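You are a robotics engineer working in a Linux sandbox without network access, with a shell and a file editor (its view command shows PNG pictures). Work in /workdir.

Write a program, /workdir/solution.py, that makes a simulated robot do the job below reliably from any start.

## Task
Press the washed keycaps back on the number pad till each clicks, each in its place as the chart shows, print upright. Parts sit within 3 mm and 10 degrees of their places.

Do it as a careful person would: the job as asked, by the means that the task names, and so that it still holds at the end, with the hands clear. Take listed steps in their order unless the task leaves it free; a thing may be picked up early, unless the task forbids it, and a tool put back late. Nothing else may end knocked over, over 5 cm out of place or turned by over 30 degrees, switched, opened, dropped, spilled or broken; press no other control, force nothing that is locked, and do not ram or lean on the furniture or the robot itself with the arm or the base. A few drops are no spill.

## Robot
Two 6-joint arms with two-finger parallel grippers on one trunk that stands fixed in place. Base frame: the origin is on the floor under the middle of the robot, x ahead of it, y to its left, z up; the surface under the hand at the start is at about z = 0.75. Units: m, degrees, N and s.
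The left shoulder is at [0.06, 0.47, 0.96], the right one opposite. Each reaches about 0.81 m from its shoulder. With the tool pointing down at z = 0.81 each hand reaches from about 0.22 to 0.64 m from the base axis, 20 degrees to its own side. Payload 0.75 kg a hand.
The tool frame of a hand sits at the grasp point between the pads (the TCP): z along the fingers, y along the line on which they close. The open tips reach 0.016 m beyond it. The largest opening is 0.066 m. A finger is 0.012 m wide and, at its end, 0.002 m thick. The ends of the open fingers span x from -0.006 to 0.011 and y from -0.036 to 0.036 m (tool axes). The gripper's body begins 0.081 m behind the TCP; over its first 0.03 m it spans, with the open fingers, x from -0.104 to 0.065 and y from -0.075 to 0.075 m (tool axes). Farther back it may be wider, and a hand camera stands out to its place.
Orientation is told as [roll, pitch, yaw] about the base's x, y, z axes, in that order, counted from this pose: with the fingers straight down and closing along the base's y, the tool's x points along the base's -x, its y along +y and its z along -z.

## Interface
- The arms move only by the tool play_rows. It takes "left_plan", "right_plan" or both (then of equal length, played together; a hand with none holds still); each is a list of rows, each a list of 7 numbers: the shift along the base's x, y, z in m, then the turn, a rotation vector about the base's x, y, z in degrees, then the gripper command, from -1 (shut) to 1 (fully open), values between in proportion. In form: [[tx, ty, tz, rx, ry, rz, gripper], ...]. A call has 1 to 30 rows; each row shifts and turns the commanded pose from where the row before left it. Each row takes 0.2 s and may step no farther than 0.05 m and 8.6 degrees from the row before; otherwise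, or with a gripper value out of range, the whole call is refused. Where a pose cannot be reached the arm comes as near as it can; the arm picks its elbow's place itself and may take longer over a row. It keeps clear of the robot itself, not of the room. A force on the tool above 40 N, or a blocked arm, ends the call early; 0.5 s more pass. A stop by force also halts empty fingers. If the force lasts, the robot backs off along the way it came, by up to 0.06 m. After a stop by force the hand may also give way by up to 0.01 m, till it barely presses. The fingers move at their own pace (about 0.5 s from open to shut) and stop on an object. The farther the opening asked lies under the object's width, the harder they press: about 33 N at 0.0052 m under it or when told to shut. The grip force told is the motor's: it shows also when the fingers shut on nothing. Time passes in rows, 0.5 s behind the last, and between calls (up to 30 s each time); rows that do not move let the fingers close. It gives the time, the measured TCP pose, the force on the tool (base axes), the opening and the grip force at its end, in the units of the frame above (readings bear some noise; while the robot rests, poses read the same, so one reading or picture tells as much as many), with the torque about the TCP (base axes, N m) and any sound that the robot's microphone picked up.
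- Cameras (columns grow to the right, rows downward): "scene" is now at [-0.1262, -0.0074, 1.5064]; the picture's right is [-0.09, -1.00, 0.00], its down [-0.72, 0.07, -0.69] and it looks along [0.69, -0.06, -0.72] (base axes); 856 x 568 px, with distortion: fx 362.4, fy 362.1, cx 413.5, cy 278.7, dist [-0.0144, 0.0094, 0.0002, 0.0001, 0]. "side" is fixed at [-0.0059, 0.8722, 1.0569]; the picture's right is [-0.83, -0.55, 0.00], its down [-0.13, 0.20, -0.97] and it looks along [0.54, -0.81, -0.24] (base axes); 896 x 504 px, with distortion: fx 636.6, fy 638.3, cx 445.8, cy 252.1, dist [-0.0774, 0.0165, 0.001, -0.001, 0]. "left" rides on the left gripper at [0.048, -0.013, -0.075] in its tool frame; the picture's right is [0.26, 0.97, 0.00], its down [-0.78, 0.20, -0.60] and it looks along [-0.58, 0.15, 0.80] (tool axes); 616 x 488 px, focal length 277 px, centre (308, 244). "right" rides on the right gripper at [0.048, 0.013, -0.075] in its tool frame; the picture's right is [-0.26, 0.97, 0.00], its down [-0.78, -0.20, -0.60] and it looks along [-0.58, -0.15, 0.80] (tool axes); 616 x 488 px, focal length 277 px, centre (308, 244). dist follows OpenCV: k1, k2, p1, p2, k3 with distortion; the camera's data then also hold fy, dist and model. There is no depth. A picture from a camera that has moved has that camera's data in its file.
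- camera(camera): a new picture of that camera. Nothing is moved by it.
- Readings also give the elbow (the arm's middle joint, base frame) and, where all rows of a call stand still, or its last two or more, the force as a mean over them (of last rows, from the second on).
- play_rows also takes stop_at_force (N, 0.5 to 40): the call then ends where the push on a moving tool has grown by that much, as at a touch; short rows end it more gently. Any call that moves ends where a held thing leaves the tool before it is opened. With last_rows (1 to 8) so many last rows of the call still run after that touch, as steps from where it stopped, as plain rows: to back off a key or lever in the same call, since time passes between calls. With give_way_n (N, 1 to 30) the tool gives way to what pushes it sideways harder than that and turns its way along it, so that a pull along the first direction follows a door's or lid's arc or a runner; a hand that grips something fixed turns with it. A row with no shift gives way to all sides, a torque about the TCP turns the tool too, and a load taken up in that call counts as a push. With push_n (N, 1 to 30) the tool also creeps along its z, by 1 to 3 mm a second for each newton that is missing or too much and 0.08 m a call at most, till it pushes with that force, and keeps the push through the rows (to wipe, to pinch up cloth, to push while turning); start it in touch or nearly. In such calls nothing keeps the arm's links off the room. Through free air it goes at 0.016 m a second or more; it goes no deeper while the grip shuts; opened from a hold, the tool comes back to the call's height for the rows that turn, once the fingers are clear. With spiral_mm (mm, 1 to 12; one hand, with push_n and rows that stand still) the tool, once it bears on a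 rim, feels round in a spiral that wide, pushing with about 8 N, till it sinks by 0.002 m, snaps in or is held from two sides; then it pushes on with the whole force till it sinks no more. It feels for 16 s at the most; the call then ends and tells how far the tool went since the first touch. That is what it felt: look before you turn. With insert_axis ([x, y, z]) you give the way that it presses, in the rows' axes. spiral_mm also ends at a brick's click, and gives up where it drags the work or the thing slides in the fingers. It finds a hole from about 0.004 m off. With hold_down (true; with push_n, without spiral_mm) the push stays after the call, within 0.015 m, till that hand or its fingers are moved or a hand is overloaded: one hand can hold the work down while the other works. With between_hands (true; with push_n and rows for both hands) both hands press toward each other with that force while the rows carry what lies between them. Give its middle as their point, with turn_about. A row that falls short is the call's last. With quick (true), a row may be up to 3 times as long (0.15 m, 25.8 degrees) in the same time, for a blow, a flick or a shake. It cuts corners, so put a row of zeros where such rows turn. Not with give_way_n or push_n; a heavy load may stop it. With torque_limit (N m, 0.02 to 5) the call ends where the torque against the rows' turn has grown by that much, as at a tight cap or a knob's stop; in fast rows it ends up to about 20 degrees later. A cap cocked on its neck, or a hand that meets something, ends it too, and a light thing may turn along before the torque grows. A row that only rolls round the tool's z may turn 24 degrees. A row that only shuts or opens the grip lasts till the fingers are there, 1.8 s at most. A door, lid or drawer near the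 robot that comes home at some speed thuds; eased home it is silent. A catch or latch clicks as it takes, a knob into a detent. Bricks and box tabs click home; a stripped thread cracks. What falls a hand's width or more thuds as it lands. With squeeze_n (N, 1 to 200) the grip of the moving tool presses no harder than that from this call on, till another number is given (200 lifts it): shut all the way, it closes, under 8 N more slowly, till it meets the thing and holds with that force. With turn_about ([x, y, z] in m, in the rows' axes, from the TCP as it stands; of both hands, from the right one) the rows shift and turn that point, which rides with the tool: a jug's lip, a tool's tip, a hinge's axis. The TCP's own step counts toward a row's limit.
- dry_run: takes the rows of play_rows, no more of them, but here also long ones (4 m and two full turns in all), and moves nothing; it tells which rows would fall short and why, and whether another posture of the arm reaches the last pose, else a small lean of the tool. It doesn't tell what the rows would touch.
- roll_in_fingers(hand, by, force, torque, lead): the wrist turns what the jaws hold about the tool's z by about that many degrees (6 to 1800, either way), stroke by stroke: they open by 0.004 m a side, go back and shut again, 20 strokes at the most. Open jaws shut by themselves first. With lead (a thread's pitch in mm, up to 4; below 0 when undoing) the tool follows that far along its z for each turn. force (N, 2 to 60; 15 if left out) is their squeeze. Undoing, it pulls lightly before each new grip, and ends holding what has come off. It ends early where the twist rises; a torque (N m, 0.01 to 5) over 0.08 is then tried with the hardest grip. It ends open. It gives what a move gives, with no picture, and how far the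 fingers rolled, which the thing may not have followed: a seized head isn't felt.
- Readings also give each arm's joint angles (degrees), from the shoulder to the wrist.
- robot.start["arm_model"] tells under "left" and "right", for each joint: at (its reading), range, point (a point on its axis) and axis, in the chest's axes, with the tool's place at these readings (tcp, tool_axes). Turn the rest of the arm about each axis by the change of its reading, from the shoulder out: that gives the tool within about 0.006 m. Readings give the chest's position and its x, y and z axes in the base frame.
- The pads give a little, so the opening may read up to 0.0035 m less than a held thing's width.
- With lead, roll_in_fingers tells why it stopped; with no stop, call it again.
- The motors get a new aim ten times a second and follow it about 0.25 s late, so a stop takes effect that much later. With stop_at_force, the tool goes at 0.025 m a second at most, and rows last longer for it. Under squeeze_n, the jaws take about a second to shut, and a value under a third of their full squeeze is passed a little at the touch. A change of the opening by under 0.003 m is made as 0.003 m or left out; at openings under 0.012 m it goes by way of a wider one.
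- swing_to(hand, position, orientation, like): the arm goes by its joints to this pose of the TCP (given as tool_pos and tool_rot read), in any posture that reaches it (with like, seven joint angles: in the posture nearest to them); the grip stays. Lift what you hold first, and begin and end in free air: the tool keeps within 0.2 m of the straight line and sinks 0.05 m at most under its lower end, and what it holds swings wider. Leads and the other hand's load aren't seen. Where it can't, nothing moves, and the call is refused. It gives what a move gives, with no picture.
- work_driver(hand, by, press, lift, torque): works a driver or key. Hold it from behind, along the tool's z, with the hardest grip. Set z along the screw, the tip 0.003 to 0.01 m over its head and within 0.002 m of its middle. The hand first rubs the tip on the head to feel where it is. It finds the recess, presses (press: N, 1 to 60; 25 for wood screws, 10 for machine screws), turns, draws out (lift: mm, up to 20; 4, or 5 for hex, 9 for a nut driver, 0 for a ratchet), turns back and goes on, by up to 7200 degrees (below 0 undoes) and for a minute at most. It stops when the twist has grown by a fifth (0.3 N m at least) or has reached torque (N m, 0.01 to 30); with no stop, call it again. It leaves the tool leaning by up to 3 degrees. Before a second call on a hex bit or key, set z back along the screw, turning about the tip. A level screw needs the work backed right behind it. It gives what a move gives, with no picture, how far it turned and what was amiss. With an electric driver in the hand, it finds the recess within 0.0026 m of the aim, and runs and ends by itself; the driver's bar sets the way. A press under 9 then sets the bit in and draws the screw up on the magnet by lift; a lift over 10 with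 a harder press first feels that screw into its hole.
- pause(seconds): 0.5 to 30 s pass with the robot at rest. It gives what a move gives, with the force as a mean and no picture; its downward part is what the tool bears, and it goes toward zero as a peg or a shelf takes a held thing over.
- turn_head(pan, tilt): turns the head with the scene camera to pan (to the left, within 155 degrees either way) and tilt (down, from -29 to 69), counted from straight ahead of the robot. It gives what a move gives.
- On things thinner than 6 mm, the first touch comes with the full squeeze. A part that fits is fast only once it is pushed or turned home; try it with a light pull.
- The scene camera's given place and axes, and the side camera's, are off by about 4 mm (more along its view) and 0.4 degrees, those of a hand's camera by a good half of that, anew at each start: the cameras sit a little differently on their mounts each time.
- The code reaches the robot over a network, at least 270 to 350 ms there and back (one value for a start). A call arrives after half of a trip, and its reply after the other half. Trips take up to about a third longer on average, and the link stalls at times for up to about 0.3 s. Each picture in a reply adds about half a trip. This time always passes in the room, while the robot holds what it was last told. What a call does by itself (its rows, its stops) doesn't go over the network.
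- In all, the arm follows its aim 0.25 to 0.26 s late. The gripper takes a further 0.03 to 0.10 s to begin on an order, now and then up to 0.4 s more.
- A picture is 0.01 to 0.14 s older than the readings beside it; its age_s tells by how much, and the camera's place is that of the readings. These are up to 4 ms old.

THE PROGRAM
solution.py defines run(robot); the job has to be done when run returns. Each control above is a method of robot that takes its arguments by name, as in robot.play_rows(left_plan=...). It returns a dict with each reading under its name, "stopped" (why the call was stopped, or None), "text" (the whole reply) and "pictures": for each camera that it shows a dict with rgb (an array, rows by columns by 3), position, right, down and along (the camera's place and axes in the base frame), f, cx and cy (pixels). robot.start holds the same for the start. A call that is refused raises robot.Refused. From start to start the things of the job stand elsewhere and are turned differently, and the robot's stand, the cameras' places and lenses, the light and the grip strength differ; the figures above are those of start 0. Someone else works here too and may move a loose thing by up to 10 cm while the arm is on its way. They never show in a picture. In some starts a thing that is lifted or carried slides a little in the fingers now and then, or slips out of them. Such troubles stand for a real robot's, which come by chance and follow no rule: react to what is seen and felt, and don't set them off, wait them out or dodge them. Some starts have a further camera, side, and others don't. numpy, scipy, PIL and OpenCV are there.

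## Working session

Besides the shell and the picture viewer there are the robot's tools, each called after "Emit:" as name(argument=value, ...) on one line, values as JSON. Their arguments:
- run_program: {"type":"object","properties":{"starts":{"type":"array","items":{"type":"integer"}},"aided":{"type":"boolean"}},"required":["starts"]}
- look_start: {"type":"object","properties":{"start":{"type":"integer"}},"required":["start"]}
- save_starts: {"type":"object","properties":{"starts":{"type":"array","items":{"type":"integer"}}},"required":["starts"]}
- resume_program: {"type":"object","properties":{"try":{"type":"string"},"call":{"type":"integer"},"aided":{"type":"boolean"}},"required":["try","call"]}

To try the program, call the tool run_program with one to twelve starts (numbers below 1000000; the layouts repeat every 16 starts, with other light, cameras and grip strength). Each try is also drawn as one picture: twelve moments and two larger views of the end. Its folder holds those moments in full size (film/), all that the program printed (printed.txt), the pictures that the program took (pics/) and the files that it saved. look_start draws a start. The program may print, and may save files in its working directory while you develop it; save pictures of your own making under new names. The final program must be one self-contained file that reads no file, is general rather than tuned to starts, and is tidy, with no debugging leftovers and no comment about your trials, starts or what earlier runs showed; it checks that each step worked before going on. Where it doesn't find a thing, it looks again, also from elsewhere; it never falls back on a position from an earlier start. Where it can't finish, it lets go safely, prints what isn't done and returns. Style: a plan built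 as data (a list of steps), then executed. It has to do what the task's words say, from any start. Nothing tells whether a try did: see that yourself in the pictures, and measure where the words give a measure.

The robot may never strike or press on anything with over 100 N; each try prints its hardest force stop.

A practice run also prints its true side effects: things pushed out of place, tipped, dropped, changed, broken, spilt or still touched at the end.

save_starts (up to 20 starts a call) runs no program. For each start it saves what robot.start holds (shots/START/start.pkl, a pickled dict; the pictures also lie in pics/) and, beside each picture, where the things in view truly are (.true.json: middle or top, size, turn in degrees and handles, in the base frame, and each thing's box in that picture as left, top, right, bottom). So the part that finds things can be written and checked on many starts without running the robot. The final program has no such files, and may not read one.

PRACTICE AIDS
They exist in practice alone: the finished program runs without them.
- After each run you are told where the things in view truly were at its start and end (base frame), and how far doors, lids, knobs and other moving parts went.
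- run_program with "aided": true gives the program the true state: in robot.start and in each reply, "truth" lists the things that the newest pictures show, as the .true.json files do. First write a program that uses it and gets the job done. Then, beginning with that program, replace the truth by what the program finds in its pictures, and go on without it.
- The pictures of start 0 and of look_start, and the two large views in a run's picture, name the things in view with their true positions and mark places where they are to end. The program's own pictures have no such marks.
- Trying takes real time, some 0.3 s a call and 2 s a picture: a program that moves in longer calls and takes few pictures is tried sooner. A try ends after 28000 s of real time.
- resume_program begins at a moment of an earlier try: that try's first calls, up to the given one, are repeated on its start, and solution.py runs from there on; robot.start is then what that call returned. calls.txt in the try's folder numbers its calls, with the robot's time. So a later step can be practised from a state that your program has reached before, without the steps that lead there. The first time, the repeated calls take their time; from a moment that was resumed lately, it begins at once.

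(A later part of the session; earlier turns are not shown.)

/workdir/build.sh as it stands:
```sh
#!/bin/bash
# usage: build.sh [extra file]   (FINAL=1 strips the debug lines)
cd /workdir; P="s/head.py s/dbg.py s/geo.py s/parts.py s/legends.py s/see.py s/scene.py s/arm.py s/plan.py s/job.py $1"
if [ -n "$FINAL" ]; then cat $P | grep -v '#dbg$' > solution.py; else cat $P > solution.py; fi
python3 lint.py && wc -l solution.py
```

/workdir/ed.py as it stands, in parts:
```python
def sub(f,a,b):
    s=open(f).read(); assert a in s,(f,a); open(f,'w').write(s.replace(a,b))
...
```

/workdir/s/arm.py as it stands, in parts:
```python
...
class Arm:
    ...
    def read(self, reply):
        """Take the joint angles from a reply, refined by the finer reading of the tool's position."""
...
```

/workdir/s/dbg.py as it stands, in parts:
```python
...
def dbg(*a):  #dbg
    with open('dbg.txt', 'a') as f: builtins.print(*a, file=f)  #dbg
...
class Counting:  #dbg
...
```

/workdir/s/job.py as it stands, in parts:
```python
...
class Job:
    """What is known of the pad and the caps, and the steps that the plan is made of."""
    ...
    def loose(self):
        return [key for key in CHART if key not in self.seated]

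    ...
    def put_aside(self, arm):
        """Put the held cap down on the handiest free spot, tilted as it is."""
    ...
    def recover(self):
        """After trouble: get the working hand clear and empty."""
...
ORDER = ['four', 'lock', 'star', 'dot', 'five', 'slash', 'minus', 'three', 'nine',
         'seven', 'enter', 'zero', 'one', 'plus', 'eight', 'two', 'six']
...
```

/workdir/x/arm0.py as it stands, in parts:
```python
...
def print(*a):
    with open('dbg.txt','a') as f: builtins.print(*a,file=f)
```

```bash
cd /workdir && cat s/scene.py s/arm.py s/plan.py
```

```text
# ---------------------------------------------------------------- the table from the head camera

TABLE = 750
MAP_SCALE = 0.5
MAP = grid(350, 800, MAP_SCALE) + [550, 0, TABLE]


def top_view(picture):
    """The head camera's picture laid out on the table, and where it has any."""
    axes = np.array([picture['right'], picture['down'], picture['along']])
    seen = (MAP - 1000 * np.array(picture['position'])) @ axes.T
    flat = seen[..., :2] / np.maximum(seen[..., 2:], 1)
    x, y = np.moveaxis(flat, -1, 0)
    k1, k2, p1, p2, k3 = picture.get('dist', np.zeros(5))
    r2 = x * x + y * y
    flat = flat * (1 + r2 * (k1 + r2 * (k2 + r2 * k3)))[..., None]
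    flat += np.stack([2 * p1 * x * y + p2 * (r2 + 2 * x * x), 2 * p2 * x * y + p1 * (r2 + 2 * y * y)], -1)
    pixels = flat * [picture['f'], picture.get('fy', picture['f'])] + [picture['cx'], picture['cy']]
    inside = (r2 < 4) & np.all((pixels >= 0) & (pixels < picture['rgb'].shape[1::-1]), -1)
    return sample(picture['rgb'].astype(np.float32), pixels, cv2.INTER_LINEAR), inside


def patches(mask):
    """The table points of each connected patch of a mask, the largest first."""
    count, labels = cv2.connectedComponents(mask.astype(np.uint8))
    return sorted((MAP[labels == label, :2].astype(np.float32) for label in range(1, count)), key=len, reverse=True)


def overview(picture):
    """The corners of each tray, the middle of the pad if its red stems show, and for each point of
    the map how far the bare table reaches around it."""
    top, inside = top_view(picture)
    grey = top.mean(2)
    white = np.median(top[inside & (grey > np.percentile(grey[inside], 70))], 0)
    red, green, blue = np.moveaxis(blur(top / white, 1), -1, 0)
    total = red + green + blue + 0.1
    bluish = inside & ((blue - red) / total > 0.1) & (total < 1.8)
    bluish = cv2.morphologyEx(bluish.astype(np.uint8), cv2.MORPH_OPEN, np.ones((5, 5)))
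    trays = [cv2.boxPoints(cv2.minAreaRect(patch)) for patch in patches(bluish)[:2]
             if len(patch) > 15000 * MAP_SCALE ** 2]
    crimson = inside & ((red - green - abs(green - blue)) / total > 0.04) & (total < 1.2)
    stems = patches(cv2.morphologyEx(crimson.astype(np.uint8), cv2.MORPH_CLOSE, np.ones((11, 11))))
    pad = stems[0].mean(0) if stems and len(stems[0]) > 1200 * MAP_SCALE ** 2 else None
    room = cv2.distanceTransform((inside & (total > 1.8)).astype(np.uint8), cv2.DIST_L2, 5) / MAP_SCALE
    return trays, pad, room


# ---------------------------------------------------------------- the arms

UPPER_ARM, FOREARM, HAND = np.array([59.55, 0, 300]), 300, 199.7
STIFFNESS = np.array([43, 265, 227, 10.4, 80, 10.4])  # of the joints, N m per radian
DOWN = pitch(180)
OPEN = 66
TIP = np.array([3.7, 0, 15.2])  # between the ends of the fingers, in the tool's frame
# One finger, counted from its gripping face, and three edges of its outline as the hand camera sees it.
FINGER = np.vstack([box((-1.2, 8.7), (0, 2), (15.3,)), box((-10.8, 14.2), (2.5, 13.7), (-12,)),
                    box((-24, 21), (6, 28), (-48,))])
FINGER_EDGES = np.array([[[9.314, 3.455, 12], [14.194, 13.688, -12]], [[8.5, 0.253, 15.395], [2, 0.064, 14.99]],
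                         [[-2.673, 0.547, 11], [-20.795, 5.487, -40]]])


class Trouble(Exception):
    """Something did not go as planned."""


def fingers(points, opening):
    return [(points + [0, opening / 2, 0]) * [1, side, 1] for side in (1, -1)]


class Arm:
    """One arm, steered in joint angles (radians) with allowance for the friction and give of its joints."""

    def __init__(self, robot, hand):
        model = robot.start['arm_model'][hand]
        self.robot, self.hand, self.side = robot, hand, 1 if hand == 'left' else -1
        self.shoulder = 1000 * (np.array(model['point'][1]) + robot.start['chest position'])
        self.signs = np.where([1, 0, 0, 1, 0, 1], model['axis'][0][2], 1)
        self.mount = shift(47.7, -12.7 * self.side, -75.45)
        self.mount[:3, :3] = Rotation.from_matrix([[0.256 * self.side, -0.7757, -0.5768],
                                                   [0.9667, 0.2055 * self.side, 0.1525 * self.side],
                                                   [0, -0.5967, 0.8025]]).as_matrix()
        self.aim, self.joint_aims, self.trim = None, None, np.zeros(6)
        self.gap, self.clicked, self.white = OPEN, False, None
        self.read(robot.start)

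    def links(self, q):
        waist = shift(*self.shoulder) @ turn(2, q[..., 0])
        upper = waist @ turn(1, q[..., 1])
        elbow = upper @ shift(*UPPER_ARM) @ turn(1, q[..., 2])
        forearm = elbow @ shift(0, 0, FOREARM) @ turn(2, q[..., 3])
        wrist = forearm @ turn(1, q[..., 4])
        return waist, upper, elbow, forearm, wrist, wrist @ turn(2, q[..., 5]) @ shift(0, 0, HAND)

    def forward(self, q):
        return self.links(q)[5]

    def jacobian(self, q, point=np.zeros(3)):
        """How each joint moves a point of the tool (three rows) and turns the tool (three rows)."""
        links = self.links(q)
        axes = np.array([link[:3, axis] for link, axis in zip(links, (2, 1, 1, 2, 1, 2))])
        levers = carry(links[5], point) - np.array([link[:3, 3] for link in links])
        return np.vstack([np.cross(axes, levers).T, axes.T])

    def inverse(self, poses):
        """The joint angles for poses of the tool, NaN where they are out of reach."""
        x, y, z = np.moveaxis(poses[..., :3, 3] - HAND * poses[..., :3, 2] - self.shoulder, -1, 0)
        upper, crank = norm(UPPER_ARM), np.arctan2(UPPER_ARM[0], UPPER_ARM[2])
        with np.errstate(invalid='ignore'):
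            bend = np.arccos((x * x + y * y + z * z - upper ** 2 - FOREARM ** 2) / (2 * upper * FOREARM))
        waist, elbow = np.arctan2(y, x), bend + crank
        lift = np.arctan2(np.hypot(x, y), z) - np.arctan2(FOREARM * np.sin(bend), upper + FOREARM * np.cos(bend)) - crank
        rest = turn(1, -lift - elbow) @ turn(2, -waist) @ poses
        return np.stack([waist, lift, elbow, np.arctan2(rest[..., 1, 2], rest[..., 0, 2]),
                         np.arccos(np.clip(rest[..., 2, 2], -1, 1)), np.arctan2(rest[..., 2, 1], -rest[..., 2, 0])], -1)

    def read(self, reply):
        """Take the joint angles from a reply, refined by the finer reading of the tool's position."""
        q = np.radians(np.delete(reply[self.hand + '_joint angles'], 2)) * self.signs
        slopes = self.jacobian(q)[:3]
        miss = 1000 * np.array(reply[self.hand + '_tool_pos']) - self.forward(q)[:3, 3]
        self.joints = q + slopes.T @ np.linalg.solve(slopes @ slopes.T + 290 ** 2 * np.eye(3), miss)
        self.pose = self.forward(self.joints)
        self.opening = 1000 * reply[self.hand + '_opening']
        self.clicked |= 'snap' in str(reply.get('heard'))
        self.reply = reply  #dbg

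    def call(self, control, **arguments):
        try:
            reply = control(**arguments)
        except self.robot.Refused as refusal:
            self.aim = None
            raise Trouble(f'a move of the {self.hand} arm was refused: {refusal}') from None
        self.read(reply)
        note = [l for l in reply['text'].split('\n') if not l.startswith(('time', 'left', 'right', 'chest', 'head', 'heard: snap'))]  #dbg
        if note: dbg('      NOTE', note, self.opening, carry(self.pose, TIP))  #dbg
        if reply['stopped']:
            self.aim = None
            raise Trouble(f'the {self.hand} arm was {reply["stopped"]}')

    def swing(self, pose):
        """Swing through free air, which also tells where the arm is aimed."""
        orientation = Rotation.from_matrix((pose @ DOWN)[:3, :3]).as_euler('xyz', degrees=True)
        self.call(self.robot.swing_to, hand=self.hand, position=(pose[:3, 3] / 1000).tolist(),
                  orientation=orientation.tolist())
        self.aim, self.joint_aims = pose, self.inverse(pose)

    def play(self, aims):
        rows = []
        for at, to in zip([self.aim, *aims], aims):
            step = np.r_[(to - at)[:3, 3] / 1000, to_vector(to @ inv(at))[:3]]
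            count = 1 + int(max(norm(step[:3]) / 0.049, norm(step[3:]) / 8.5))
            rows += [step / count] * count
        self.play_rows(rows)
        self.aim = aims[-1]

    def play_rows(self, rows, **options):
        rows = [[*map(float, row), float(2 * self.gap / OPEN - 1)] for row in rows]
        for first in range(0, len(rows), 30):
            self.call(self.robot.play_rows, **{self.hand + '_plan': rows[first:first + 30]}, **options)

    def slack(self, q):
        """The middle and half the width of the band in which a joint's aim may lie without moving it."""
        reach = norm((self.forward(q)[:3, 3] - self.shoulder)[:2])
        middle = np.radians([0, 0.25 - 0.0029 * reach, -0.35, 0, -0.05, 0])
        return middle + self.trim, np.radians([0.15, 0.2 + 0.0013 * reach, 0.38, 0.1, 0.1, 0.06])

    def move(self, goal, pace=35, still=()):
        """Move to joint angles, by at most pace mm a row, and settle there. Still joints keep their aims."""
        if np.isnan(goal).any():
            raise Trouble(f'a pose is out of the {self.hand} arm\'s reach')
        start, target = self.joints, self.forward(goal)
        middle, half = self.slack(goal)
        for joint in still:
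            middle[joint] = self.joint_aims[joint] - goal[joint]
        self.joint_aims = goal + middle
        way = np.clip((goal - start) / np.radians(0.06), -1, 1)
        for count in itertools.count(1):
            shares = np.linspace(0, 1, count + 1)[1:]
            path = start + shares[:, None] * (goal - start)
            poses = self.forward(path)
            dip = self.pose[2, 3] + shares * (target - self.pose)[2, 3] - poses[:, 2, 3]
            path[:, 1] -= np.maximum(dip, 0) / norm((poses[:, :3, 3] - self.shoulder)[:, :2], axis=1)
            aims = self.forward(path + middle + way * half)
            steps = np.array([to_vector(inv(at) @ to) for at, to in zip([self.pose, *poses], poses)])
            if norm(steps[:, 3:], axis=1).max() <= pace and norm(steps[:, :3], axis=1).max() <= 6.5:
                break
        self.play([*aims, aims[-1], aims[-1], self.forward(self.joint_aims)])
        log('move', hand=self.hand, start=start, goal=goal, end=self.joints, middle=middle, half=half, count=count, force=self.reply[self.hand + '_contact_force'])  #dbg

    def go(self, pose, pace=35):
        self.move(self.inverse(pose), pace)

    def nearby(self, q, pose, point):
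        """Joint angles close to q that bring a point of the tool and the tool's heading to where a pose
        has them. The waist and the elbow, whose friction spoils small moves, stay as they are."""
        q, used = q.copy(), [1, 3, 4, 5]
        for _ in range(4):
            now = self.forward(q)
            miss = np.r_[carry(pose, point) - carry(now, point), np.radians(to_vector(pose @ inv(now))[2])]
            q[used] += np.linalg.solve(self.jacobian(q, point)[np.ix_([0, 1, 2, 5], used)], miss)
        return q

    def approach(self, pose, height):
        """Go to that far above a pose, from where small moves lead on to it."""
        self.move(self.nearby(self.inverse(pose), shift(0, 0, height) @ pose, TIP), pace=18)

    def rise(self, height):
        self.nudge(shift(0, 0, height) @ self.pose, TIP, False)

    def nudge(self, pose, point, free=True):
        """A small exact move of a point of the tool. Gives the error that is left. Moves through free air
        also teach how this arm's joints sag."""
        start, goal = self.joints, self.nearby(self.joints, pose, point)
        self.move(goal, pace=8, still=(0, 2))
        error = carry(self.pose, point) - carry(pose, point)
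        if free and norm(error) < 4:
            moved = np.array([0, goal[1] - start[1] > np.radians(0.2), 0, 1, 1, 1])
            self.trim += 0.2 * moved * np.clip(goal - self.joints, -0.005, 0.005)
        return error

    def press(self, goal, force):
        """Push down with about that force, at joint angles where the tool meets something. The push is aimed
        a little outwards, since the arm gives way inwards, and sways to and fro to find the straight way."""
        outward = np.array([np.cos(goal[0]), np.sin(goal[0]), 0])
        shares, slants = [0.2, 0.4, 0.6, 0.8, 1, 1, 1, 1, 1, 1, 1, 1], [0.25] * 6 + [0.45, 0.45, 0.05, 0.05, 0.25, 0.25]
        pushes = force * np.array([share * (slant * outward - [0, 0, 1]) for share, slant in zip(shares, slants)])
        self.play(self.forward(goal + self.slack(goal)[0] + pushes @ self.jacobian(goal, TIP)[:3] / 1000 / STIFFNESS))
        dbg('      press', force, self.reply[self.hand + '_contact_force'], 'opening', self.opening, 'click' * self.clicked)  #dbg

    def get_clear(self):
        """After a call that ended early: rise, and find out again where the arm is aimed."""
        self.play_rows([[0, 0, 0.01, 0, 0, 0]] * 2 + [[0, 0, 0.03, 0, 0, 0]] * 4)
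        self.swing(shift(0, 0, 20) @ self.pose)

    def relax(self):
        self.move(self.joints)

    def set_gap(self, gap, **options):
        self.gap = gap
        self.play_rows([np.zeros(6)], **options)

    def grip(self, squeeze):
        self.set_gap(0, squeeze_n=squeeze)

    def look(self):
        """A picture of the hand's camera, with the fingers hidden."""
        rgb = self.robot.camera(camera=self.hand)['pictures'][self.hand]['rgb']
        log('look', hand=self.hand, pose=self.pose, mount=self.mount, opening=self.opening, rgb=rgb, white=self.white)  #dbg
        view = View(rgb, self.pose @ self.mount, self.white)
        return view.without([(self.pose, finger) for finger in fingers(FINGER, self.opening)], 3)

    def calibrate(self, view):
        """Over the bare table, take its colour and find how the camera sits on the hand, from the outline
        of the open fingers. True if that shows well."""
        self.white = np.median(view.rgb[view.free * view.grey > np.median(view.grey[view.free > 0])], 0)
        shares = [np.linspace(0.08, 0.92, count)[:, None] for count in (14, 6, 14)]
        points = np.vstack([a + share * (b - a) for (a, b), share in zip(FINGER_EDGES, shares)])
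        ahead = np.vstack([a + (share + 0.01) * (b - a) for (a, b), share in zip(FINGER_EDGES, shares)])
        inside = np.tile([3, 5, -2], (len(points), 1))
        points, ahead, inside = (np.vstack(fingers(part, self.opening)) for part in (points, ahead, inside))
        pose = self.pose
        for reach in (22, 12, 6, 3, 2):
            pixels = view.project(pose, points)
            normals = (view.project(pose, ahead) - pixels)[:, ::-1] * [1, -1]
            outward = np.sign(np.sum((pixels - view.project(pose, inside)) * normals, 1))
            normals *= (outward / norm(normals, axis=1))[:, None]
            offsets, _ = find_edges(np.log(view.grey + 15) if reach > 3 else view.grey, pixels, normals, reach, 1)
            clue = points, normals / max(0.3, reach / 6), pixels + offsets[:, None] * normals
            pose = adjust(view, pose, [clue], self.pose, (0.15, 0.15, 0.15, 3, 3, 3))
        dbg('   mount', self.hand, to_vector(inv(self.pose) @ pose), np.median(abs(offsets)).round(2), np.mean(abs(offsets) < 0.7).round(2))  #dbg
        if np.mean(abs(offsets) < 0.7) < 0.85:
            return False
        self.mount = inv(pose) @ view.pose
        return True


# ---------------------------------------------------------------- choosing grips

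GRIP_DEPTH = 8.7  # of the fingertips under a cap's top; only that low down are its sides steep
CLEARANCE, RELEASE = 10, 6  # by how much the fingers are wider than a cap to take it, and to let it go
CRUISE = TABLE + 75  # height of the fingertips on the way
SOCKET = np.array([0, 0, -CAP_HEIGHT])
# Outermost points of the hand's body and its camera, and points all over a finger's end, in the tool's frame.
HAND_BODY = np.vstack([box((-104,), (-25, 25), (-85, -111)), box((65,), (-30, 30), (-70, -111)),
                       box((-35, 35), (-75, 75), (-81, -111))])
FINGER_END = np.vstack([np.linspace(ring[:2], ring[2:], 4).reshape(-1, 3)
                        for ring in np.linspace(FINGER[:4], FINGER[4:8], 10)])
CROWDING_COST, DETOUR_COST, SETBACK_COST = 25, 5, 2
RIGHTING = shift(0, 0, -4) @ pitch(70) @ shift(0, 0, 7)  # a turn after which a tumbled cap falls on its next face

Grip = collections.namedtuple('Grip', 'quarter lean aside tool cost')


def grips(key):
    """The ways to hold a cap: the quarter turn and the lean of the hand, how far aside from a long cap's
    middle it holds, and so its pose in the cap's frame. A leaning fingertip holds with its lower corner."""
    found = []
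    for quarter, lean in itertools.product(range(0, 360, 90), range(-30, 41, 5)):
        corner = TIP - [4 * np.clip(lean / 15, -1, 1), 0, 0]
        for aside in (0, -8, 8, -11, 11) if stretch(key)[quarter // 90 % 2] else (0,):
            tool = yaw(quarter) @ shift(aside, 0, -GRIP_DEPTH) @ pitch(lean) @ DOWN @ shift(*-corner)
            found.append(Grip(quarter, lean, aside, tool, (lean / 12) ** 2 - lean / 40 + abs(aside) / 2))
    return found


def grip_depth(held):
    """How far the fingertips reach under the top of a cap that has this pose in the tool's frame."""
    return -carry(inv(held), TIP + box((-5, 5), (0,), (0,)))[:, 2].min()


def grip_width(key, held):
    return np.ptp(carry(held, SHAPES[key])[:, 1])


def raised(tools, z=CRUISE):
    """The same poses of the tool with the fingertips at a height."""
    tools = tools.copy()
    tools[..., 2, 3] = z - tools[..., 2, :3] @ TIP
    return tools


def strain(arm, tools, wall):
    """How awkward poses of the tool are for an arm; infinite near its limits or near an obstacle.
    A stretched arm is inexact. The wall is the line x = wall[0] * y + wall[1] beyond which things may stand."""
    _, lift, elbow, forearm, wrist, spin = np.moveaxis(np.degrees(arm.inverse(tools)), -1, 0)
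    x, y, z = np.moveaxis(tools[..., :3, :3] @ HAND_BODY.T + tools[..., :3, 3:], -2, 0)
    beyond = np.max(x - np.polyval(wall, y), -1)
    clear = (beyond < 45) & np.all(z > np.where(x < 205, TABLE + 105, TABLE + 22), -1)
    within = (lift < 66) & (elbow > 32) & (abs(forearm) < 120) & (wrist > 22) & (wrist < 120) & (abs(spin) < 163)
    excess = np.maximum([(lift - 58) / 4, (66 - elbow) / 7, (40 - wrist) / 10, beyond / 20], 0)
    return np.where(clear & within, np.sum(excess ** 2, 0) + (spin / 160) ** 4, np.inf)


def handling_costs(arm, tools, wall):
    """The cost of coming down to each of an array of poses of the tool."""
    return np.maximum(strain(arm, tools, wall), strain(arm, raised(tools), wall))


def shortfall(tool, openings, seated):
    """By how much a pose of the tool in the pad's frame is too low for the fingers to move through
    some openings clear of the stems and the seated caps."""
    points = carry(tool, np.vstack([finger for opening in openings for finger in fingers(FINGER_END, opening)]))
    return np.max(relief(points, seated) - points[:, 2])


def is_crowded(key, held, seated):
    """Whether seated caps are in the way of the fingers that hold a cap at its place and open there."""
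    tool, width = place(key) @ inv(held), grip_width(key, held)
    with_caps, without = (shortfall(tool, (width, width + RELEASE), caps) for caps in (seated, ()))
    return with_caps > max(without, 0)


def is_hindered(tool, opening, pad, seated, caps):
    """Whether the open fingers would come down on the pad or on one of some loose caps."""
    ends = carry(tool, np.vstack(fingers(FINGER_END[:32], opening)))
    return shortfall(inv(pad) @ tool, [opening], seated) > 0 or any(
        np.all(abs(carry(inv(cap), ends) - SOCKET / 2)[:, :2] < 10 + stretch(key), 1).any() for key, cap in caps.items())


def lacks_room(key, grip, seated):
    return any(is_crowded(key, shift(x, 0, 0) @ inv(grip.tool), seated) for x in (-1, 1))


def seating_cost(key, grip, seated):
    """The cost of a grip at a key: few keys on the camera's side, or no room for the fingers."""
    frame = inv(place(key) @ yaw(grip.quarter))
    in_sight = sum((frame @ place(other))[0, 3] < grip.aside - 5 for other in CHART)
    return 6 / (in_sight + 0.4) + CROWDING_COST * lacks_room(key, grip, seated)
```

```bash
cd /workdir && sed -n 1,330p s/job.py
```

```text
# ---------------------------------------------------------------- the job

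LIGHT_SQUEEZE, FIRM_SQUEEZE = 7, 33
PRESSES = (20, 27)


class Job:
    """What is known of the pad and the caps, and the steps that the plan is made of."""

    def __init__(self, robot):
        self.robot = robot
        self.arms = [Arm(robot, 'left'), Arm(robot, 'right')]
        self.working = None  # the arm that is out of its resting place
        self.held = None  # key and pose in the tool's frame of the cap in the working hand
        self.caps = {}  # poses of the loose caps
        self.last_seen = {}  # where on the table to begin looking for a cap
        self.seated = set()
        self.pads = {}  # the pad's pose as each arm has it; their readings differ by millimetres and degrees
        self.pad_lost, self.in_trouble = True, False
        self.trays, self.pad_hint, self.wall, self.room = [], None, None, None
        self.setbacks = collections.Counter()  # how often each way of doing a step has led to trouble

    # ------------------------------------------------------------ moving about

    @staticmethod
    def resting_place(arm):
        return shift(330, 560 * arm.side, TABLE + 210) @ DOWN

    def use(self, arm):
        """Make room for an arm: only one is out of its resting place at a time."""
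        if self.working not in (None, arm):
            self.working.go(self.resting_place(self.working))
        self.working = arm

    def look_at(self, point, height=85, angles=(0, 45, -45, 90, -90), arms=None):
        """Bring the handier camera over a point of the table. Gives the arm and its picture, or None."""
        options = []
        for arm, angle, lean in itertools.product(arms or self.arms, angles, (0, 20, -20)):
            outward = np.degrees(np.arctan2(*(point - arm.shoulder[:2])[::-1]))
            tool = shift(*point, TABLE + 15) @ yaw(outward + angle) @ pitch(lean) @ shift(10, 0, height - 15) @ DOWN @ shift(*-TIP)
            cost = strain(arm, tool, self.wall) + (lean - 5) ** 2 / 300 + abs(angle - angles[0]) / 45
            options.append((cost + 0.5 * (arm is not self.working), arm, tool))
        cost, arm, tool = min(options, key=lambda option: option[0])
        if not np.isfinite(cost):
            return None
        self.use(arm)
        arm.gap = OPEN
        arm.go(tool)
        return arm, arm.look()

    # ------------------------------------------------------------ finding things

    def wake(self):
        """Swing both arms aside and measure how their cameras sit."""
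        for arm in self.arms:
            arm.swing(self.resting_place(arm))
        for arm in self.arms:
            self.use(arm)
            for y, angle in (330, 90), (250, 90), (250, 130), (150, 60):
                arm.go(shift(290, y * arm.side, TABLE + 100) @ yaw(-angle * arm.side) @ DOWN)
                if arm.calibrate(arm.look()):
                    break
            arm.go(self.resting_place(arm))
            self.working = None

    def survey_table(self):
        """Find the trays and the free part of the table with the head camera."""
        for pan, tilt in (0, 52), (15, 48), (-15, 48):
            self.robot.turn_head(pan=pan, tilt=tilt)
            self.trays, self.pad_hint, self.room = overview(self.robot.camera(camera='scene')['pictures']['scene'])
            if len(self.trays) == 2:
                break
        if not self.trays:
            raise Trouble('no tray is to be seen')
        far = np.vstack([tray[np.argsort(tray[:, 0])[2:]] for tray in self.trays])
        self.wall = np.polyfit(far[:, 1], far[:, 0], 1)
        dbg('trays', [t.mean(0) for t in self.trays], 'pad', self.pad_hint, 'wall', self.wall)  #dbg

    def table_points(self, first):
        """Points that cover the table in front of the robot, from the nearest to a given one."""
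        points = [np.array([x, y]) for y in range(-480, 481, 120) for x in np.linspace(290, np.polyval(self.wall, y) - 40, 3)]
        return [first] + sorted(points, key=lambda point: norm(point - first))

    def note_pad(self, arm, pad):
        if not self.pads or norm((pad - self.pads[arm])[:2, 3]) > 15:
            self.pads = dict.fromkeys(self.arms, pad)
        self.pads[arm] = pad

    def locate_pad(self):
        """Look for the pad all over the table, unless its place is known."""
        if not self.pad_lost:
            return
        middle = np.mean([tray.mean(0) for tray in self.trays], 0)
        first = self.pads[self.working or self.arms[0]][:2, 3] if self.pads else middle if self.pad_hint is None else self.pad_hint
        for point in self.table_points(first):
            if sight := self.look_at(point, 110):
                arm, view = sight
                pad = find_pad(view, shift(*point, TABLE - PAD_FOOT), 110, self.seated)
                if pad is not None:
                    dbg('PAD', to_vector(pad))  #dbg
                    self.pads, self.pad_lost = dict.fromkeys(self.arms, pad), False
                    return
        raise Trouble('the pad is not to be found')

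    def loose(self):
        return [key for key in CHART if key not in self.seated]

    def note_caps(self, found):
        """Take note of loose caps, and forget those that were thought to lie in their places."""
        found = {key: cap for key, cap in found.items() if key not in self.seated and not self.is_on_pad(cap[:2, 3], 0)}
        self.caps = {key: cap for key, cap in self.caps.items()
                     if all(norm(middle_of(cap) - middle_of(other)) > 14 for other in found.values())} | found
        self.last_seen.update({key: cap[:2, 3] for key, cap in found.items()})

    def is_on_pad(self, point, margin):
        return any(inset(carry(pad, CASE)[:, :2], point) > -margin for pad in self.pads.values())

    def spot_caps(self, view, point, radius):
        self.note_caps(find_caps(view, self.loose(), shift(*point, TABLE + CAP_HEIGHT + 2), radius))

    def locate_caps(self):
        """Read the caps on the trays."""
        for tray in self.trays:
            for corner in tray:
                point = tray.mean(0) + 0.33 * (corner - tray.mean(0))
                if len(self.caps) < len(self.loose()) and (sight := self.look_at(point)):
                    self.spot_caps(sight[1], point, 80)
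        dbg('CAPS', len(self.caps))  #dbg

    def search_table(self, key, point, oddities):
        """Look for a cap around a point, and then closely at whatever has its colour. What has its colour
        and is no cap lying flat joins the oddities."""
        if not (sight := self.look_at(point, 120)):
            return
        self.spot_caps(sight[1], point, 110)
        for blob in blobs(sight[1], key, point, 125):
            known = oddities + [middle_of(cap)[:2] for cap in self.caps.values()]
            if key in self.caps or any(norm(blob - other) < 14 for other in known) or self.is_on_pad(blob, 3):
                continue
            if 215 < blob[0] < np.polyval(self.wall, blob[1]) + 25 and (closer := self.look_at(blob)):
                self.spot_caps(closer[1], blob, 30)
                if key not in self.caps:
                    blob = next(iter(blobs(closer[1], key, blob, 25)), None)
                    found = {} if blob is None else find_lying(closer[1], key, blob)
                    self.note_caps(found)
                    oddities += [blob] * (blob is not None and not found)

    def search(self, key):
        """Look for a cap on the pad and all over the table, starting where it was last. If it lies on the pad
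        or askew, clear it away from there."""
        dbg('STRAY search', key, self.last_seen.get(key))  #dbg
        points, oddities = self.table_points(self.last_seen.get(key, self.trays[0].mean(0))), []
        turn_of_pad = 0 if self.is_on_pad(points[0], 15) else 1 if self.is_on_pad(points[0], 120) else 4
        for count, point in enumerate(points):
            if count == turn_of_pad and key in self.last_seen and self.search_pad(key):
                return
            self.search_table(key, point, oddities)
            if key in self.caps:
                return
        for point in oddities:
            if self.clear_oddity(key, point):
                return
        raise Trouble(f'the {key} cap is not to be found')

    def look_around(self, point):
        """Views of a point from up to three sides, all by the same arm."""
        views, arms = [], self.arms
        for angle in 0, 75, -75:
            if sight := self.look_at(point, 95, (angle, 0.7 * angle, 1.4 * angle), arms):
                arms = sight[:1]
                views.append(sight[1])
        return views

    def search_pad(self, key):
        """If a cap lies on its stem press it home, and if elsewhere on the pad take it off. True if it was there."""
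        views = self.look_around(self.pads[self.working or self.arms[0]][:2, 3])
        arm, sights = self.working, []
        for view in views:
            sights.append((view, self.sight_pad(arm, view, False)))
            if height_on_stem(view, key, self.pads[arm]) is not None:
                self.press_in_place(key)
                return True
        points = grid(62, 74, 0.5).reshape(-1, 1, 3) + [0, 4, 0] + box((0,), (0,), range(3, 14, 2))
        points[..., 2] += np.maximum(relief(points, self.seated), PAD_FOOT)
        if not sights or (middle := find_stray(sights, key, points, self.seated, self.caps)) is None:
            return False
        self.clear_away(arm, key, carry(self.pads[arm], middle))
        return True

    def clear_oddity(self, key, point):
        """If something of a cap's colour and size lies askew at a point of the table, move it. True if so."""
        views = self.look_around(point)
        pad = self.pads[self.working]
        points = grid(20, 20, 0.5).reshape(-1, 1, 3) + [*point, TABLE] + box((0,), (0,), range(0, 26, 2))
        if len(views) < 2 or (middle := find_stray([(view, pad) for view in views], key, carry(inv(pad), points), self.seated, self.caps)) is None:
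            return False
        self.clear_away(self.working, key, carry(pad, middle))
        return True

    def sight_cap(self, arm, key, close):
        """Measure a loose cap that should lie under the hand."""
        view, near = arm.look(), self.caps.pop(key)
        if is_upright(near):
            found = find_caps(view, [key], near, 4, 0) if close else find_caps(view, self.loose(), near, 25)
            if key not in found and (blob := next(iter(blobs(view, key, near[:2, 3], 25)), None)) is not None:
                found |= find_lying(view, key, blob)
        else:
            cap = follow_lying(view, key, near, 10 if close else 40)
            found = {} if cap is None else {key: cap}
        self.note_caps(found)
        if key not in self.caps or norm(to_vector(inv(near) @ found[key]) / [30, 30, 30, 40, 40, 40]) > 1:
            raise Trouble(f'the {key} cap is not where it was')
        return found[key]

    def sight_held(self, arm, view):
        """Measure how the cap sits in the fingers. True if it is there and held well enough."""
        key, held = self.held
        before = arm.pose @ held
        fits = [fit_cap(view, key, before, before, (3, 3, 3, 1.5, 1.5, 1.5))]
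        if fits[0][1] < 0.85:
            fits += [fit_cap(view, key, hint, before, (15, 15, 15, 5, 5, 5))
                     for _, hint in legend_hints(view, [key], before, 4, 30)[:3]]
        pose, match, share = max(fits, key=lambda fit: fit[1] + 0.3 * fit[2])
        dbg('      held', key, 'match %.2f share %.2f' % (match, share), to_vector(inv(before) @ pose), 'opening', arm.opening, 'tip', carry(inv(pose) @ arm.pose, TIP))  #dbg
        log('held', key=key, before=before, pose=pose)  #dbg
        if match > 0.65:
            self.held = key, inv(arm.pose) @ pose
        return match > 0.65 and grip_depth(self.held[1]) > 3

    def check_grip(self, arm, view):
        if not self.sight_held(arm, view):
            raise Trouble(f'the {self.held[0]} cap does not sit in the fingers as it should')

    def has_slid(self, arm, view):
        key, held = self.held
        before = arm.pose @ held
        pose, match = fit_print(view, key, before, (0.2, 0.2, 1, 1, 1, 0.1))
        dbg('      track %.2f' % match, to_vector(inv(before) @ pose)[2:5])  #dbg
        return match < 0.65 or norm(to_vector(inv(before) @ pose)[2:5] / [2.5, 0.35, 0.35]) > 1

    def sight_pad(self, arm, view, close):
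        """Measure the pad under the hand; if it is not where it was, look for it in the same picture."""
        before = self.pads[arm]
        if self.held:
            view = view.without([(arm.pose @ self.held[1], SHAPES[self.held[0]])])
        pad, count = fit_pad(view, before, self.seated, *([(0.7, 0.7, 1, 1.5, 1.5, 1), 3] if close else []))
        if count < (2 if close else 5):
            pad = find_pad(view, before, 120, self.seated)
        if pad is None:
            self.pad_lost = True
            raise Trouble('the pad is not where it was')
        log('pad', before=before, pose=pad, seated=set(self.seated))  #dbg
        self.note_pad(arm, pad)
        return pad

    # ------------------------------------------------------------ planning a cap's way

    def free_spots(self):
        """Poses for a cap on the bare table, well away from everything else."""
        points, room = MAP[::20, ::15], self.room[::20, ::15]
        points = points[(room > 45) & (points[..., 0] < np.polyval(self.wall, points[..., 1]) - 100) & (abs(points[..., 1]) < 330)]
        taken = [(pad, 130) for pad in self.pads.values()] + [(cap, 60) for cap in self.caps.values()]
        return np.array([shift(*point[:2], TABLE + CAP_HEIGHT) @ yaw(angle) for point in points for angle in range(0, 360, 30)
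                         if all(norm(point[:2] - thing[:2, 3]) > distance for thing, distance in taken)])

    def setback_costs(self, step, key, arm, options):
        return SETBACK_COST * np.array([self.setbacks[step, key, arm.hand, grip.quarter] for grip in options])

    def route(self, key):
        """The arm and the grip for a cap, and where it is to be put down if it cannot go straight to its
        stem: to be taken by another grip, or to be turned over."""
        cap, spots = self.caps[key], self.free_spots()
        frame = stance(key, cap)
        options = [grip for grip in grips(key) if is_upright(cap) or grip.aside == grip.quarter % 180 == 0]
        tools, own_costs = np.array([grip.tool for grip in options]), np.array([grip.cost for grip in options])
        if is_upright(cap):
            ends = {arm: np.array([pad @ place(key)]) for arm, pad in self.pads.items()}
            end_costs = np.array([seating_cost(key, grip, self.seated) for grip in options])
        else:
            ends, end_costs = dict.fromkeys(self.arms, spots @ RIGHTING), 0
        others = {other: pose for other, pose in self.caps.items() if other != key and norm((pose - cap)[:2, 3]) < 60}
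        take, finish, at_spots = {}, {}, {}
        for arm in self.arms:
            hindered = [is_hindered(tool, grip_width(key, inv(tool) @ cap) + CLEARANCE, self.pads[arm], self.seated, others)
                        for tool in frame @ tools]
            take[arm] = (own_costs + CROWDING_COST * np.array(hindered) + self.setback_costs('take', key, arm, options)
                         + handling_costs(arm, frame @ tools, self.wall))
            finish[arm] = (end_costs + self.setback_costs('seat', key, arm, options)
                           + handling_costs(arm, ends[arm][:, None] @ tools, self.wall))
            at_spots[arm] = handling_costs(arm, spots[:, None] @ tools, self.wall)
        onward = np.min([(own_costs + at_spots[arm] + finish[arm].min(0)).min(1) for arm in self.arms], 0)
        routes = []
        for arm in self.arms:
            for costs, targets in ((finish[arm], [None] if is_upright(cap) else ends[arm]),
                                   (DETOUR_COST + at_spots[arm] + onward[:, None] + spots[:, :1, 3] / 200, spots)):
                target, option = np.unravel_index((take[arm] + costs).argmin(), costs.shape)
                routes.append((take[arm][option] + costs[target, option], arm, options[option], targets[target]))
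        cost, arm, grip, spot = min(routes, key=lambda route: route[0])
        dbg('ROUTE', key, 'cost %.1f' % cost, arm.hand, grip.quarter, '%d%s' % (grip.lean, '/%d' % grip.aside if grip.aside else ''), None if spot is None else to_vector(spot), 't=%d' % (_time.time() - _T0))  #dbg
        if not np.isfinite(cost):
            raise Trouble(f'the {key} cap or its place is out of reach')
        return arm, grip, None if spot is None else resting(key, spot @ inv(frame) @ cap, TABLE)

    # ------------------------------------------------------------ handling a cap

    def close_on(self, arm, key, tool, cap):
        """Come down to a pose and close the fingers on a cap. Where something is in their way, higher up will do."""
        for _ in range(10):
            error = arm.nudge(tool, TIP)
            dbg('      grasp error', error, error @ tool[:3, :3])  #dbg
            if abs(error @ tool[:3, 1]) < 1.2 and norm(error[:2]) < 1.6 and abs(error[2]) < 1:
                break
        if norm(error[:2]) > 4 or not -2.5 < error[2] < 5.5:
            raise Trouble(f'the fingers do not get to the {key} cap')
        if error[2] > 3:
            arm.relax()
        arm.grip(LIGHT_SQUEEZE)
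        self.caps.pop(key, None)
        self.held = key, inv(arm.pose) @ cap
        if arm.opening < 6:
            raise Trouble(f'the fingers missed the {key} cap')

    def pick(self, arm, key, tool):
        """Take a loose cap, with the tool at a pose in the frame of its stance, and lift it."""
        self.use(arm)
        grip = inv(self.caps[key]) @ stance(key, self.caps[key]) @ tool
        width = grip_width(key, inv(grip))
        arm.gap = width + CLEARANCE
```

```bash
cd /workdir && sed -n 331,700p s/job.py
```

```text
        arm.go(raised(self.caps[key] @ grip))
        arm.approach(self.sight_cap(arm, key, False) @ grip, GRIP_DEPTH + (8 if is_upright(self.caps[key]) else 13))
        cap = self.sight_cap(arm, key, True)
        self.close_on(arm, key, cap @ grip, cap)
        if abs(arm.opening + 1 - width) > 3.5:
            self.let_go(arm, CLEARANCE)
            raise Trouble(f'the fingers closed on something other than the {key} cap')
        arm.go(raised(arm.pose), pace=20)
        if is_upright(cap):
            self.check_grip(arm, arm.look())

    def clear_away(self, arm, key, middle):
        """Take a cap of which only the middle is known, with the fingers clear of the pad, to the bare table."""
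        pad, gap, options = self.pads[arm], 36 + stretch(key).max() * 2, []
        for angle, lean in itertools.product(range(0, 360, 15), (0, 15, -15)):
            tool = shift(*middle) @ shift(0, 0, -4) @ yaw(angle) @ pitch(lean) @ DOWN @ shift(*-TIP)
            higher = max(shortfall(inv(pad) @ tool, np.arange(0, gap + 4, 4), self.seated) + 1.5, 0)
            tool, way = shift(0, 0, higher) @ tool, ('clear', key, angle % 180 // 45)
            options.append((handling_costs(arm, tool, self.wall) + higher + abs(lean) / 10 + SETBACK_COST * self.setbacks[way], way, tool))
        cost, way, tool = min(options, key=lambda option: option[0])
        dbg('STRAY clear', key, 'cost %.1f' % cost, carry(inv(pad), middle), carry(inv(pad) @ tool, TIP), heading(inv(pad) @ tool))  #dbg
        if not np.isfinite(cost):
            raise Trouble(f'the {key} cap is out of reach')
        self.setbacks[way] += 1
        self.last_seen[key] = middle[:2]
        arm.gap = gap
        arm.go(raised(tool))
        arm.approach(tool, 16)
        arm.look()  #dbg
        self.close_on(arm, key, tool, shift(*middle) @ roll(180) @ shift(*-SOCKET / 2))
        dbg('      opening', arm.opening)  #dbg
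        self.put_aside(arm)

    def holding(self, arm, cap):
        """The tool's pose that brings the held cap to a pose, leaning a little if the arm falls short."""
        outward = yaw(np.degrees(np.arctan2(*(cap[:2, 3] - arm.shoulder[:2])[::-1])))
        pivot = shift(*carry(cap, SOCKET)) @ outward
        for lean in range(7):
            tool = pivot @ pitch(-lean) @ inv(pivot) @ cap @ inv(self.held[1])
            if arm.inverse(tool)[1] < np.radians(66.5):
                return tool
        raise Trouble(f'the {self.held[0]} cap cannot be brought there in this grip')

    def steer(self, arm, cap, free=True):
        """Bring the held cap's socket to where a close pose has it. Gives the error that is left."""
        return arm.nudge(cap @ inv(self.held[1]), carry(self.held[1], SOCKET), free)

    def let_go(self, arm, more=RELEASE):
        self.held = None
        arm.set_gap(min(arm.opening + more, OPEN))

    def put_down(self, arm, spot):
        """Lower the held cap till it meets the table, and leave it there."""
        key = self.held[0]
        arm.go(raised(self.holding(arm, spot)))
        arm.approach(self.holding(arm, spot), 14)
        for lower in range(3, 30, 6):
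            error = self.steer(arm, shift(0, 0, -lower) @ spot, False)
            dbg('      down', lower, error, arm.reply[arm.hand + '_contact_force'])  #dbg
            if error[2] > 4:
                break
        arm.relax()
        cap = arm.pose @ self.held[1]
        self.last_seen[key] = cap[:2, 3]
        if cap[2, 2] > 0.97:
            self.note_caps({key: levelled(cap, cap[2, 3])})
        self.let_go(arm, 10)
        arm.rise(18)
        arm.go(raised(arm.pose), pace=20)

    def put_aside(self, arm):
        """Put the held cap down on the handiest free spot, tilted as it is."""
        arm.go(raised(arm.pose), pace=20)
        key, held = self.held
        cap = shift(*-arm.pose[:3, 3]) @ arm.pose @ held
        spots = self.free_spots() @ resting(key, cap, -CAP_HEIGHT)
        costs = handling_costs(arm, spots @ inv(held), self.wall) + norm((spots @ inv(held) - arm.pose)[:, :3], axis=(1, 2)) / 100
        self.put_down(arm, spots[costs.argmin()])

    def hover(self, arm, key):
        """Bring the held cap high over its place, and measure both."""
        for _ in range(3):
            arm.go(raised(self.holding(arm, self.pads[arm] @ place(key))))
            if self.has_slid(arm, view := arm.look()):
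                self.check_grip(arm, view)
            pad = self.sight_pad(arm, view, False)
            if norm((raised(self.holding(arm, pad @ place(key))) - arm.pose)[:2, 3]) < 20:
                return
        raise Trouble('the pad keeps moving')

    def line_up(self, arm, key, height, tolerance):
        """Bring the held cap straight over its seat, by that height or a little more. True if it is there."""
        over = place(key, SEATED_TOP + height + 1.7)
        arm.approach(self.holding(arm, self.pads[arm] @ over), 6)
        for _ in range(7):
            if self.has_slid(arm, view := arm.look()):
                return False
            pad = self.sight_pad(arm, view, True)
            off = inv(pad @ over) @ arm.pose @ self.held[1]
            x, y, z = carry(off, SOCKET) - SOCKET
            dbg('    over', np.array([x, y, z]), to_vector(off)[:3])  #dbg
            if np.hypot(x, y) < tolerance and abs(z) < 1.8 and abs(heading(off)) < 2:
                return True
            if np.hypot(x, y) > 8:
                return False
            for _ in range(6):
                error = self.steer(arm, pad @ over)
                dbg('      steer', error)  #dbg
                if norm(error[:2]) < 0.8 * tolerance and abs(error[2]) < 1.5:
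                    break
        return False

    def press_until_click(self, arm, key):
        """Press harder and harder, and ease off. Gives how far the fingertips went aside under the load."""
        goal, start = arm.joints, carry(arm.pose, TIP)
        try:
            for force in PRESSES:
                if not arm.clicked:
                    arm.press(goal, force)
            slide = (carry(arm.pose, TIP) - start)[:2]
            arm.relax()
        finally:
            if arm.clicked:
                self.seated.add(key)
        return slide

    def press_held(self, arm, key):
        """Lower the held cap on to its stem and press, unless it is held far off its middle. True if it has
        found the stem."""
        for _ in range(4):
            error = self.steer(arm, self.pads[arm] @ place(key), False)
            dbg('    contact', error, arm.reply[arm.hand + '_contact_force'], arm.opening)  #dbg
            if arm.clicked or norm(error[:2]) < 1.1 and error[2] < 2.8:
                break
        if not arm.clicked and norm(error[:2]) > 1.5:
            return False
        if norm(carry(inv(self.held[1]), TIP)[:2]) > 6 and not arm.clicked:
            return error[2] < 2.8
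        arm.grip(FIRM_SQUEEZE)
        self.press_until_click(arm, key)
        if arm.clicked:
            return True
        self.check_grip(arm, view := arm.look())
        off = carry(inv(self.sight_pad(arm, view, True) @ place(key)) @ arm.pose @ self.held[1], SOCKET) - SOCKET
        dbg('    NO CLICK at', off)  #dbg
        return norm(off[:2]) < 1.5 and off[2] < 2.3

    def press_loose(self, arm, key):
        """Press a cap that lies loose on its stem home with the shut fingers, or with their lower corner
        if they lean. Pushed beside its stem a cap rocks; the next push is then made farther the other way."""
        opening, aside = arm.gap, np.zeros(3)
        for _ in range(4):
            view = arm.look()
            pad = self.sight_pad(arm, view.without([(self.pads[arm] @ place(key, SEATED_TOP + 2), SHAPES[key])], 6), True)
            if (height := height_on_stem(view, key, pad)) is None:
                raise Trouble(f'the {key} cap does not lie on its stem')
            seat = pad @ place(key)
            tip = TIP - [6.5 * np.clip((inv(seat) @ arm.pose)[2, 0] / 0.14, -1, 1), 0, 0]
            on_top = shift(*seat[:3, 3] + aside - carry(arm.pose, tip)) @ arm.pose
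            arm.set_gap(0)
            for above in height + 3, 0:
                for _ in range(6):
                    error = arm.nudge(shift(0, 0, above) @ on_top, tip, above > 0)
                    dbg('    FINGERTIP', error)  #dbg
                    if norm(error[:2]) < 0.9:
                        break
            slide = self.press_until_click(arm, key)
            dbg('    slide', slide)  #dbg
            arm.rise(12)
            if arm.clicked:
                return
            aside[:2] -= 1.2 * slide / max(norm(slide), 1)
            arm.set_gap(opening)
        raise Trouble(f'the {key} cap does not click')

    def press_in_place(self, key):
        """Come down over a cap that lies loose on its stem, and press it home."""
        options = [(grip.cost + handling_costs(arm, self.pads[arm] @ place(key) @ grip.tool, self.wall)
                    + seating_cost(key, grip, ()) + self.setback_costs('seat', key, arm, [grip])[0], arm, grip)
                   for arm in self.arms for grip in grips(key)]
        cost, arm, grip = min(options, key=lambda option: option[0])
        if not np.isfinite(cost):
            raise Trouble(f'the place of the {key} cap is out of reach')
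        self.setbacks['seat', key, arm.hand, grip.quarter] += 1
        self.use(arm)
        arm.gap, arm.clicked = grip_width(key, inv(grip.tool)) + CLEARANCE, False
        arm.go(raised(self.pads[arm] @ place(key) @ grip.tool))
        arm.approach(self.sight_pad(arm, arm.look(), False) @ place(key) @ grip.tool, GRIP_DEPTH + 12)
        self.press_loose(arm, key)
        arm.go(raised(arm.pose), pace=20)

    def seat(self, arm, key, crowded):
        """Bring the held cap on to its stem and press it home. Where seated caps leave no room for the
        fingers, it is let go with the fingertips just over them and slips down between them."""
        arm.clicked = False
        for _ in range(4):
            self.hover(arm, key)
            if crowded:
                dbg('    crowded')  #dbg
                if self.line_up(arm, key, grip_depth(self.held[1]), 0.65):
                    break
            elif all(is_crowded(key, shift(x, 0, 0) @ self.held[1], self.seated) for x in (-1.5, 0, 1.5)):
                raise Trouble(f'the {key} cap is held so that the fingers have no room')
            elif self.line_up(arm, key, STEM_TOP + CAP_HEIGHT - SEATED_TOP + 0.5, 0.8) and self.press_held(arm, key):
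                break
            dbg('RETRY', key)  #dbg
            arm.rise(12)
        else:
            raise Trouble(f'the {key} cap did not find its stem')
        self.last_seen[key] = arm.pose[:2, 3]
        self.let_go(arm)
        arm.rise(SEATED_TOP + 12 - carry(inv(self.pads[arm]) @ arm.pose, TIP)[2])
        if key not in self.seated:
            self.press_loose(arm, key)
        arm.go(raised(arm.pose), pace=20)
        self.sight_pad(arm, arm.look(), False)

    def move_on(self, key):
        """Bring a cap from where it lies on to its stem, or to a spot from where that can be done."""
        dbg('CHECK', checkpoint(self))  #dbg
        arm, grip, spot = self.route(key)
        step = 'take'
        try:
            self.pick(arm, key, grip.tool)
            if spot is None:
                step = 'seat'
                self.seat(arm, key, lacks_room(key, grip, self.seated))
            else:
                self.put_down(arm, spot)
        except Trouble:
            self.setbacks[step, key, arm.hand, grip.quarter] += 1
            raise

    def mount(self, key):
        """Bring a cap from wherever it is on to its stem."""
        for _ in range(12):
            if key in self.seated:
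                return
            self.locate_pad()
            if key in self.caps:
                self.move_on(key)
            else:
                self.search(key)
        raise Trouble(f'no way was found to bring the {key} cap to its place')

    def inspect(self):
        """Look at the pad from several sides. A cap whose print shows in no view does not count as seated."""
        self.locate_pad()
        confirmed = set()
        for view in self.look_around(self.pads[self.working or self.arms[0]][:2, 3]):
            marks = key_marks(view, self.sight_pad(self.working, view, False), self.seated, 1)
            dbg('INSPECT', {k: round(float(m[0]), 2) for k, m in marks.items() if m[0] < 0.85}, len(marks))  #dbg
            confirmed |= {key for key, mark in marks.items() if mark[0] > 0.6}
        self.seated &= confirmed

    def recover(self):
        """After trouble: get the working hand clear and empty."""
        arm = self.working
        if arm is None:
            return
        if self.held:
            self.last_seen[self.held[0]] = arm.pose[:2, 3]
            if self.held[0] in self.seated or arm.opening < 6:
                self.let_go(arm)
        if arm.aim is None:
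            arm.get_clear()
        elif carry(arm.pose, TIP)[2] < CRUISE - 10:
            arm.rise(15)
            arm.go(raised(arm.pose), pace=20)
        arm.look()  #dbg
        if self.held and arm.opening > 6:
            self.put_aside(arm)
        self.held = None

    def rest(self):
        self.use(None)


# In this order each cap can be held on two sides that have no neighbour yet, but for the last three,
# which are guided by neighbours on all four sides.
ORDER = ['four', 'lock', 'star', 'dot', 'five', 'slash', 'minus', 'three', 'nine',
         'seven', 'enter', 'zero', 'one', 'plus', 'eight', 'two', 'six']
MOUNTING = [(Job.mount, key) for key in ORDER]
PLAN = [(Job.wake,), (Job.survey_table,), (Job.locate_caps,), (Job.locate_pad,),
        *MOUNTING, (Job.inspect,), *MOUNTING, (Job.rest,)]
TRIES = 6


def attempt(job, step, *arguments):
    """Carry out a step, getting the hand clear after each trouble. True if the step is done."""
    for _ in range(TRIES):
        try:
            job.recover() if job.in_trouble else None
            job.in_trouble = False
            step(job, *arguments)
            return True
        except Trouble as trouble:
            dbg('TROUBLE', trouble)  #dbg
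            print('trouble:', str(trouble)[:70])
            job.in_trouble = True
            if 'not to be found' in str(trouble): return False  #dbg
    return False


def run(robot):
    robot = Counting(robot)  #dbg
    job, failures = Job(robot), 0
    for step, *arguments in PLAN:
        failures += not attempt(job, step, *arguments)
        if failures: break
    print('done', len(job.seated))
```

```bash
cd /workdir && python - <<'E'
from ed import *
s=open('s/job.py').read()
i=s.index("MOUNTING = [(Job.mount")
s=s[:i]+'''Step = collections.namedtuple('Step', 'action arguments vital', defaults=((), False))
MOUNTING = [Step(Job.mount, (key,)) for key in ORDER]
PLAN = [
    Step(Job.wake, vital=True),
    Step(Job.survey_table, vital=True),
    Step(Job.locate_caps),
    Step(Job.locate_pad, vital=True),
    *MOUNTING,
    Step(Job.inspect),
    *MOUNTING,
]
TRIES = 6


def attempt(job, step):
    """Carry out a step, getting the hand clear after each trouble. True if the step is done."""
    for _ in range(TRIES):
        try:
            job.recover()
            step.action(job, *step.arguments)
            return True
        except Trouble as trouble:
            dbg('TROUBLE', trouble)  #dbg
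            print(f'Trouble: {trouble}.')
            job.in_trouble = True
            if 'not to be found' in str(trouble): return False  #dbg
    return False


def run(robot):
    robot = Counting(robot)  #dbg
    failures = 0  #dbg
    job = Job(robot)
    for step in PLAN:
        if not attempt(job, step):
            failures += 1  #dbg
            if failures > 1: break  #dbg
            if step.vital:
                break
    attempt(job, Step(Job.rest))
    print('Not done: these caps are not on the pad: ' + ', '.join(job.loose()) if job.loose() else 'All caps are on the pad.')
'''
open('s/job.py','w').write(s)
sub('s/job.py','''        arm = self.working
        if arm is None:
            return
        if self.held:
            self.last_seen''','''        arm = self.working
        if arm is None or not self.in_trouble:
            self.in_trouble = False
            return
        if self.held:
            self.last_seen''')
sub('s/job.py','''            self.put_aside(arm)
        self.held = None

''','''            self.put_aside(arm)
        self.held, self.in_trouble = None, False

''')
E
./build.sh; cat ed.py
```

```text
1756 solution.py
def sub(f,a,b):
    s=open(f).read(); assert a in s,(f,a); open(f,'w').write(s.replace(a,b))
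def between(f,a,b,new):
    s=open(f).read(); i=s.index(a); j=s.index(b,i+1) if b else len(s); open(f,'w').write(s[:i]+new+s[j:])
```

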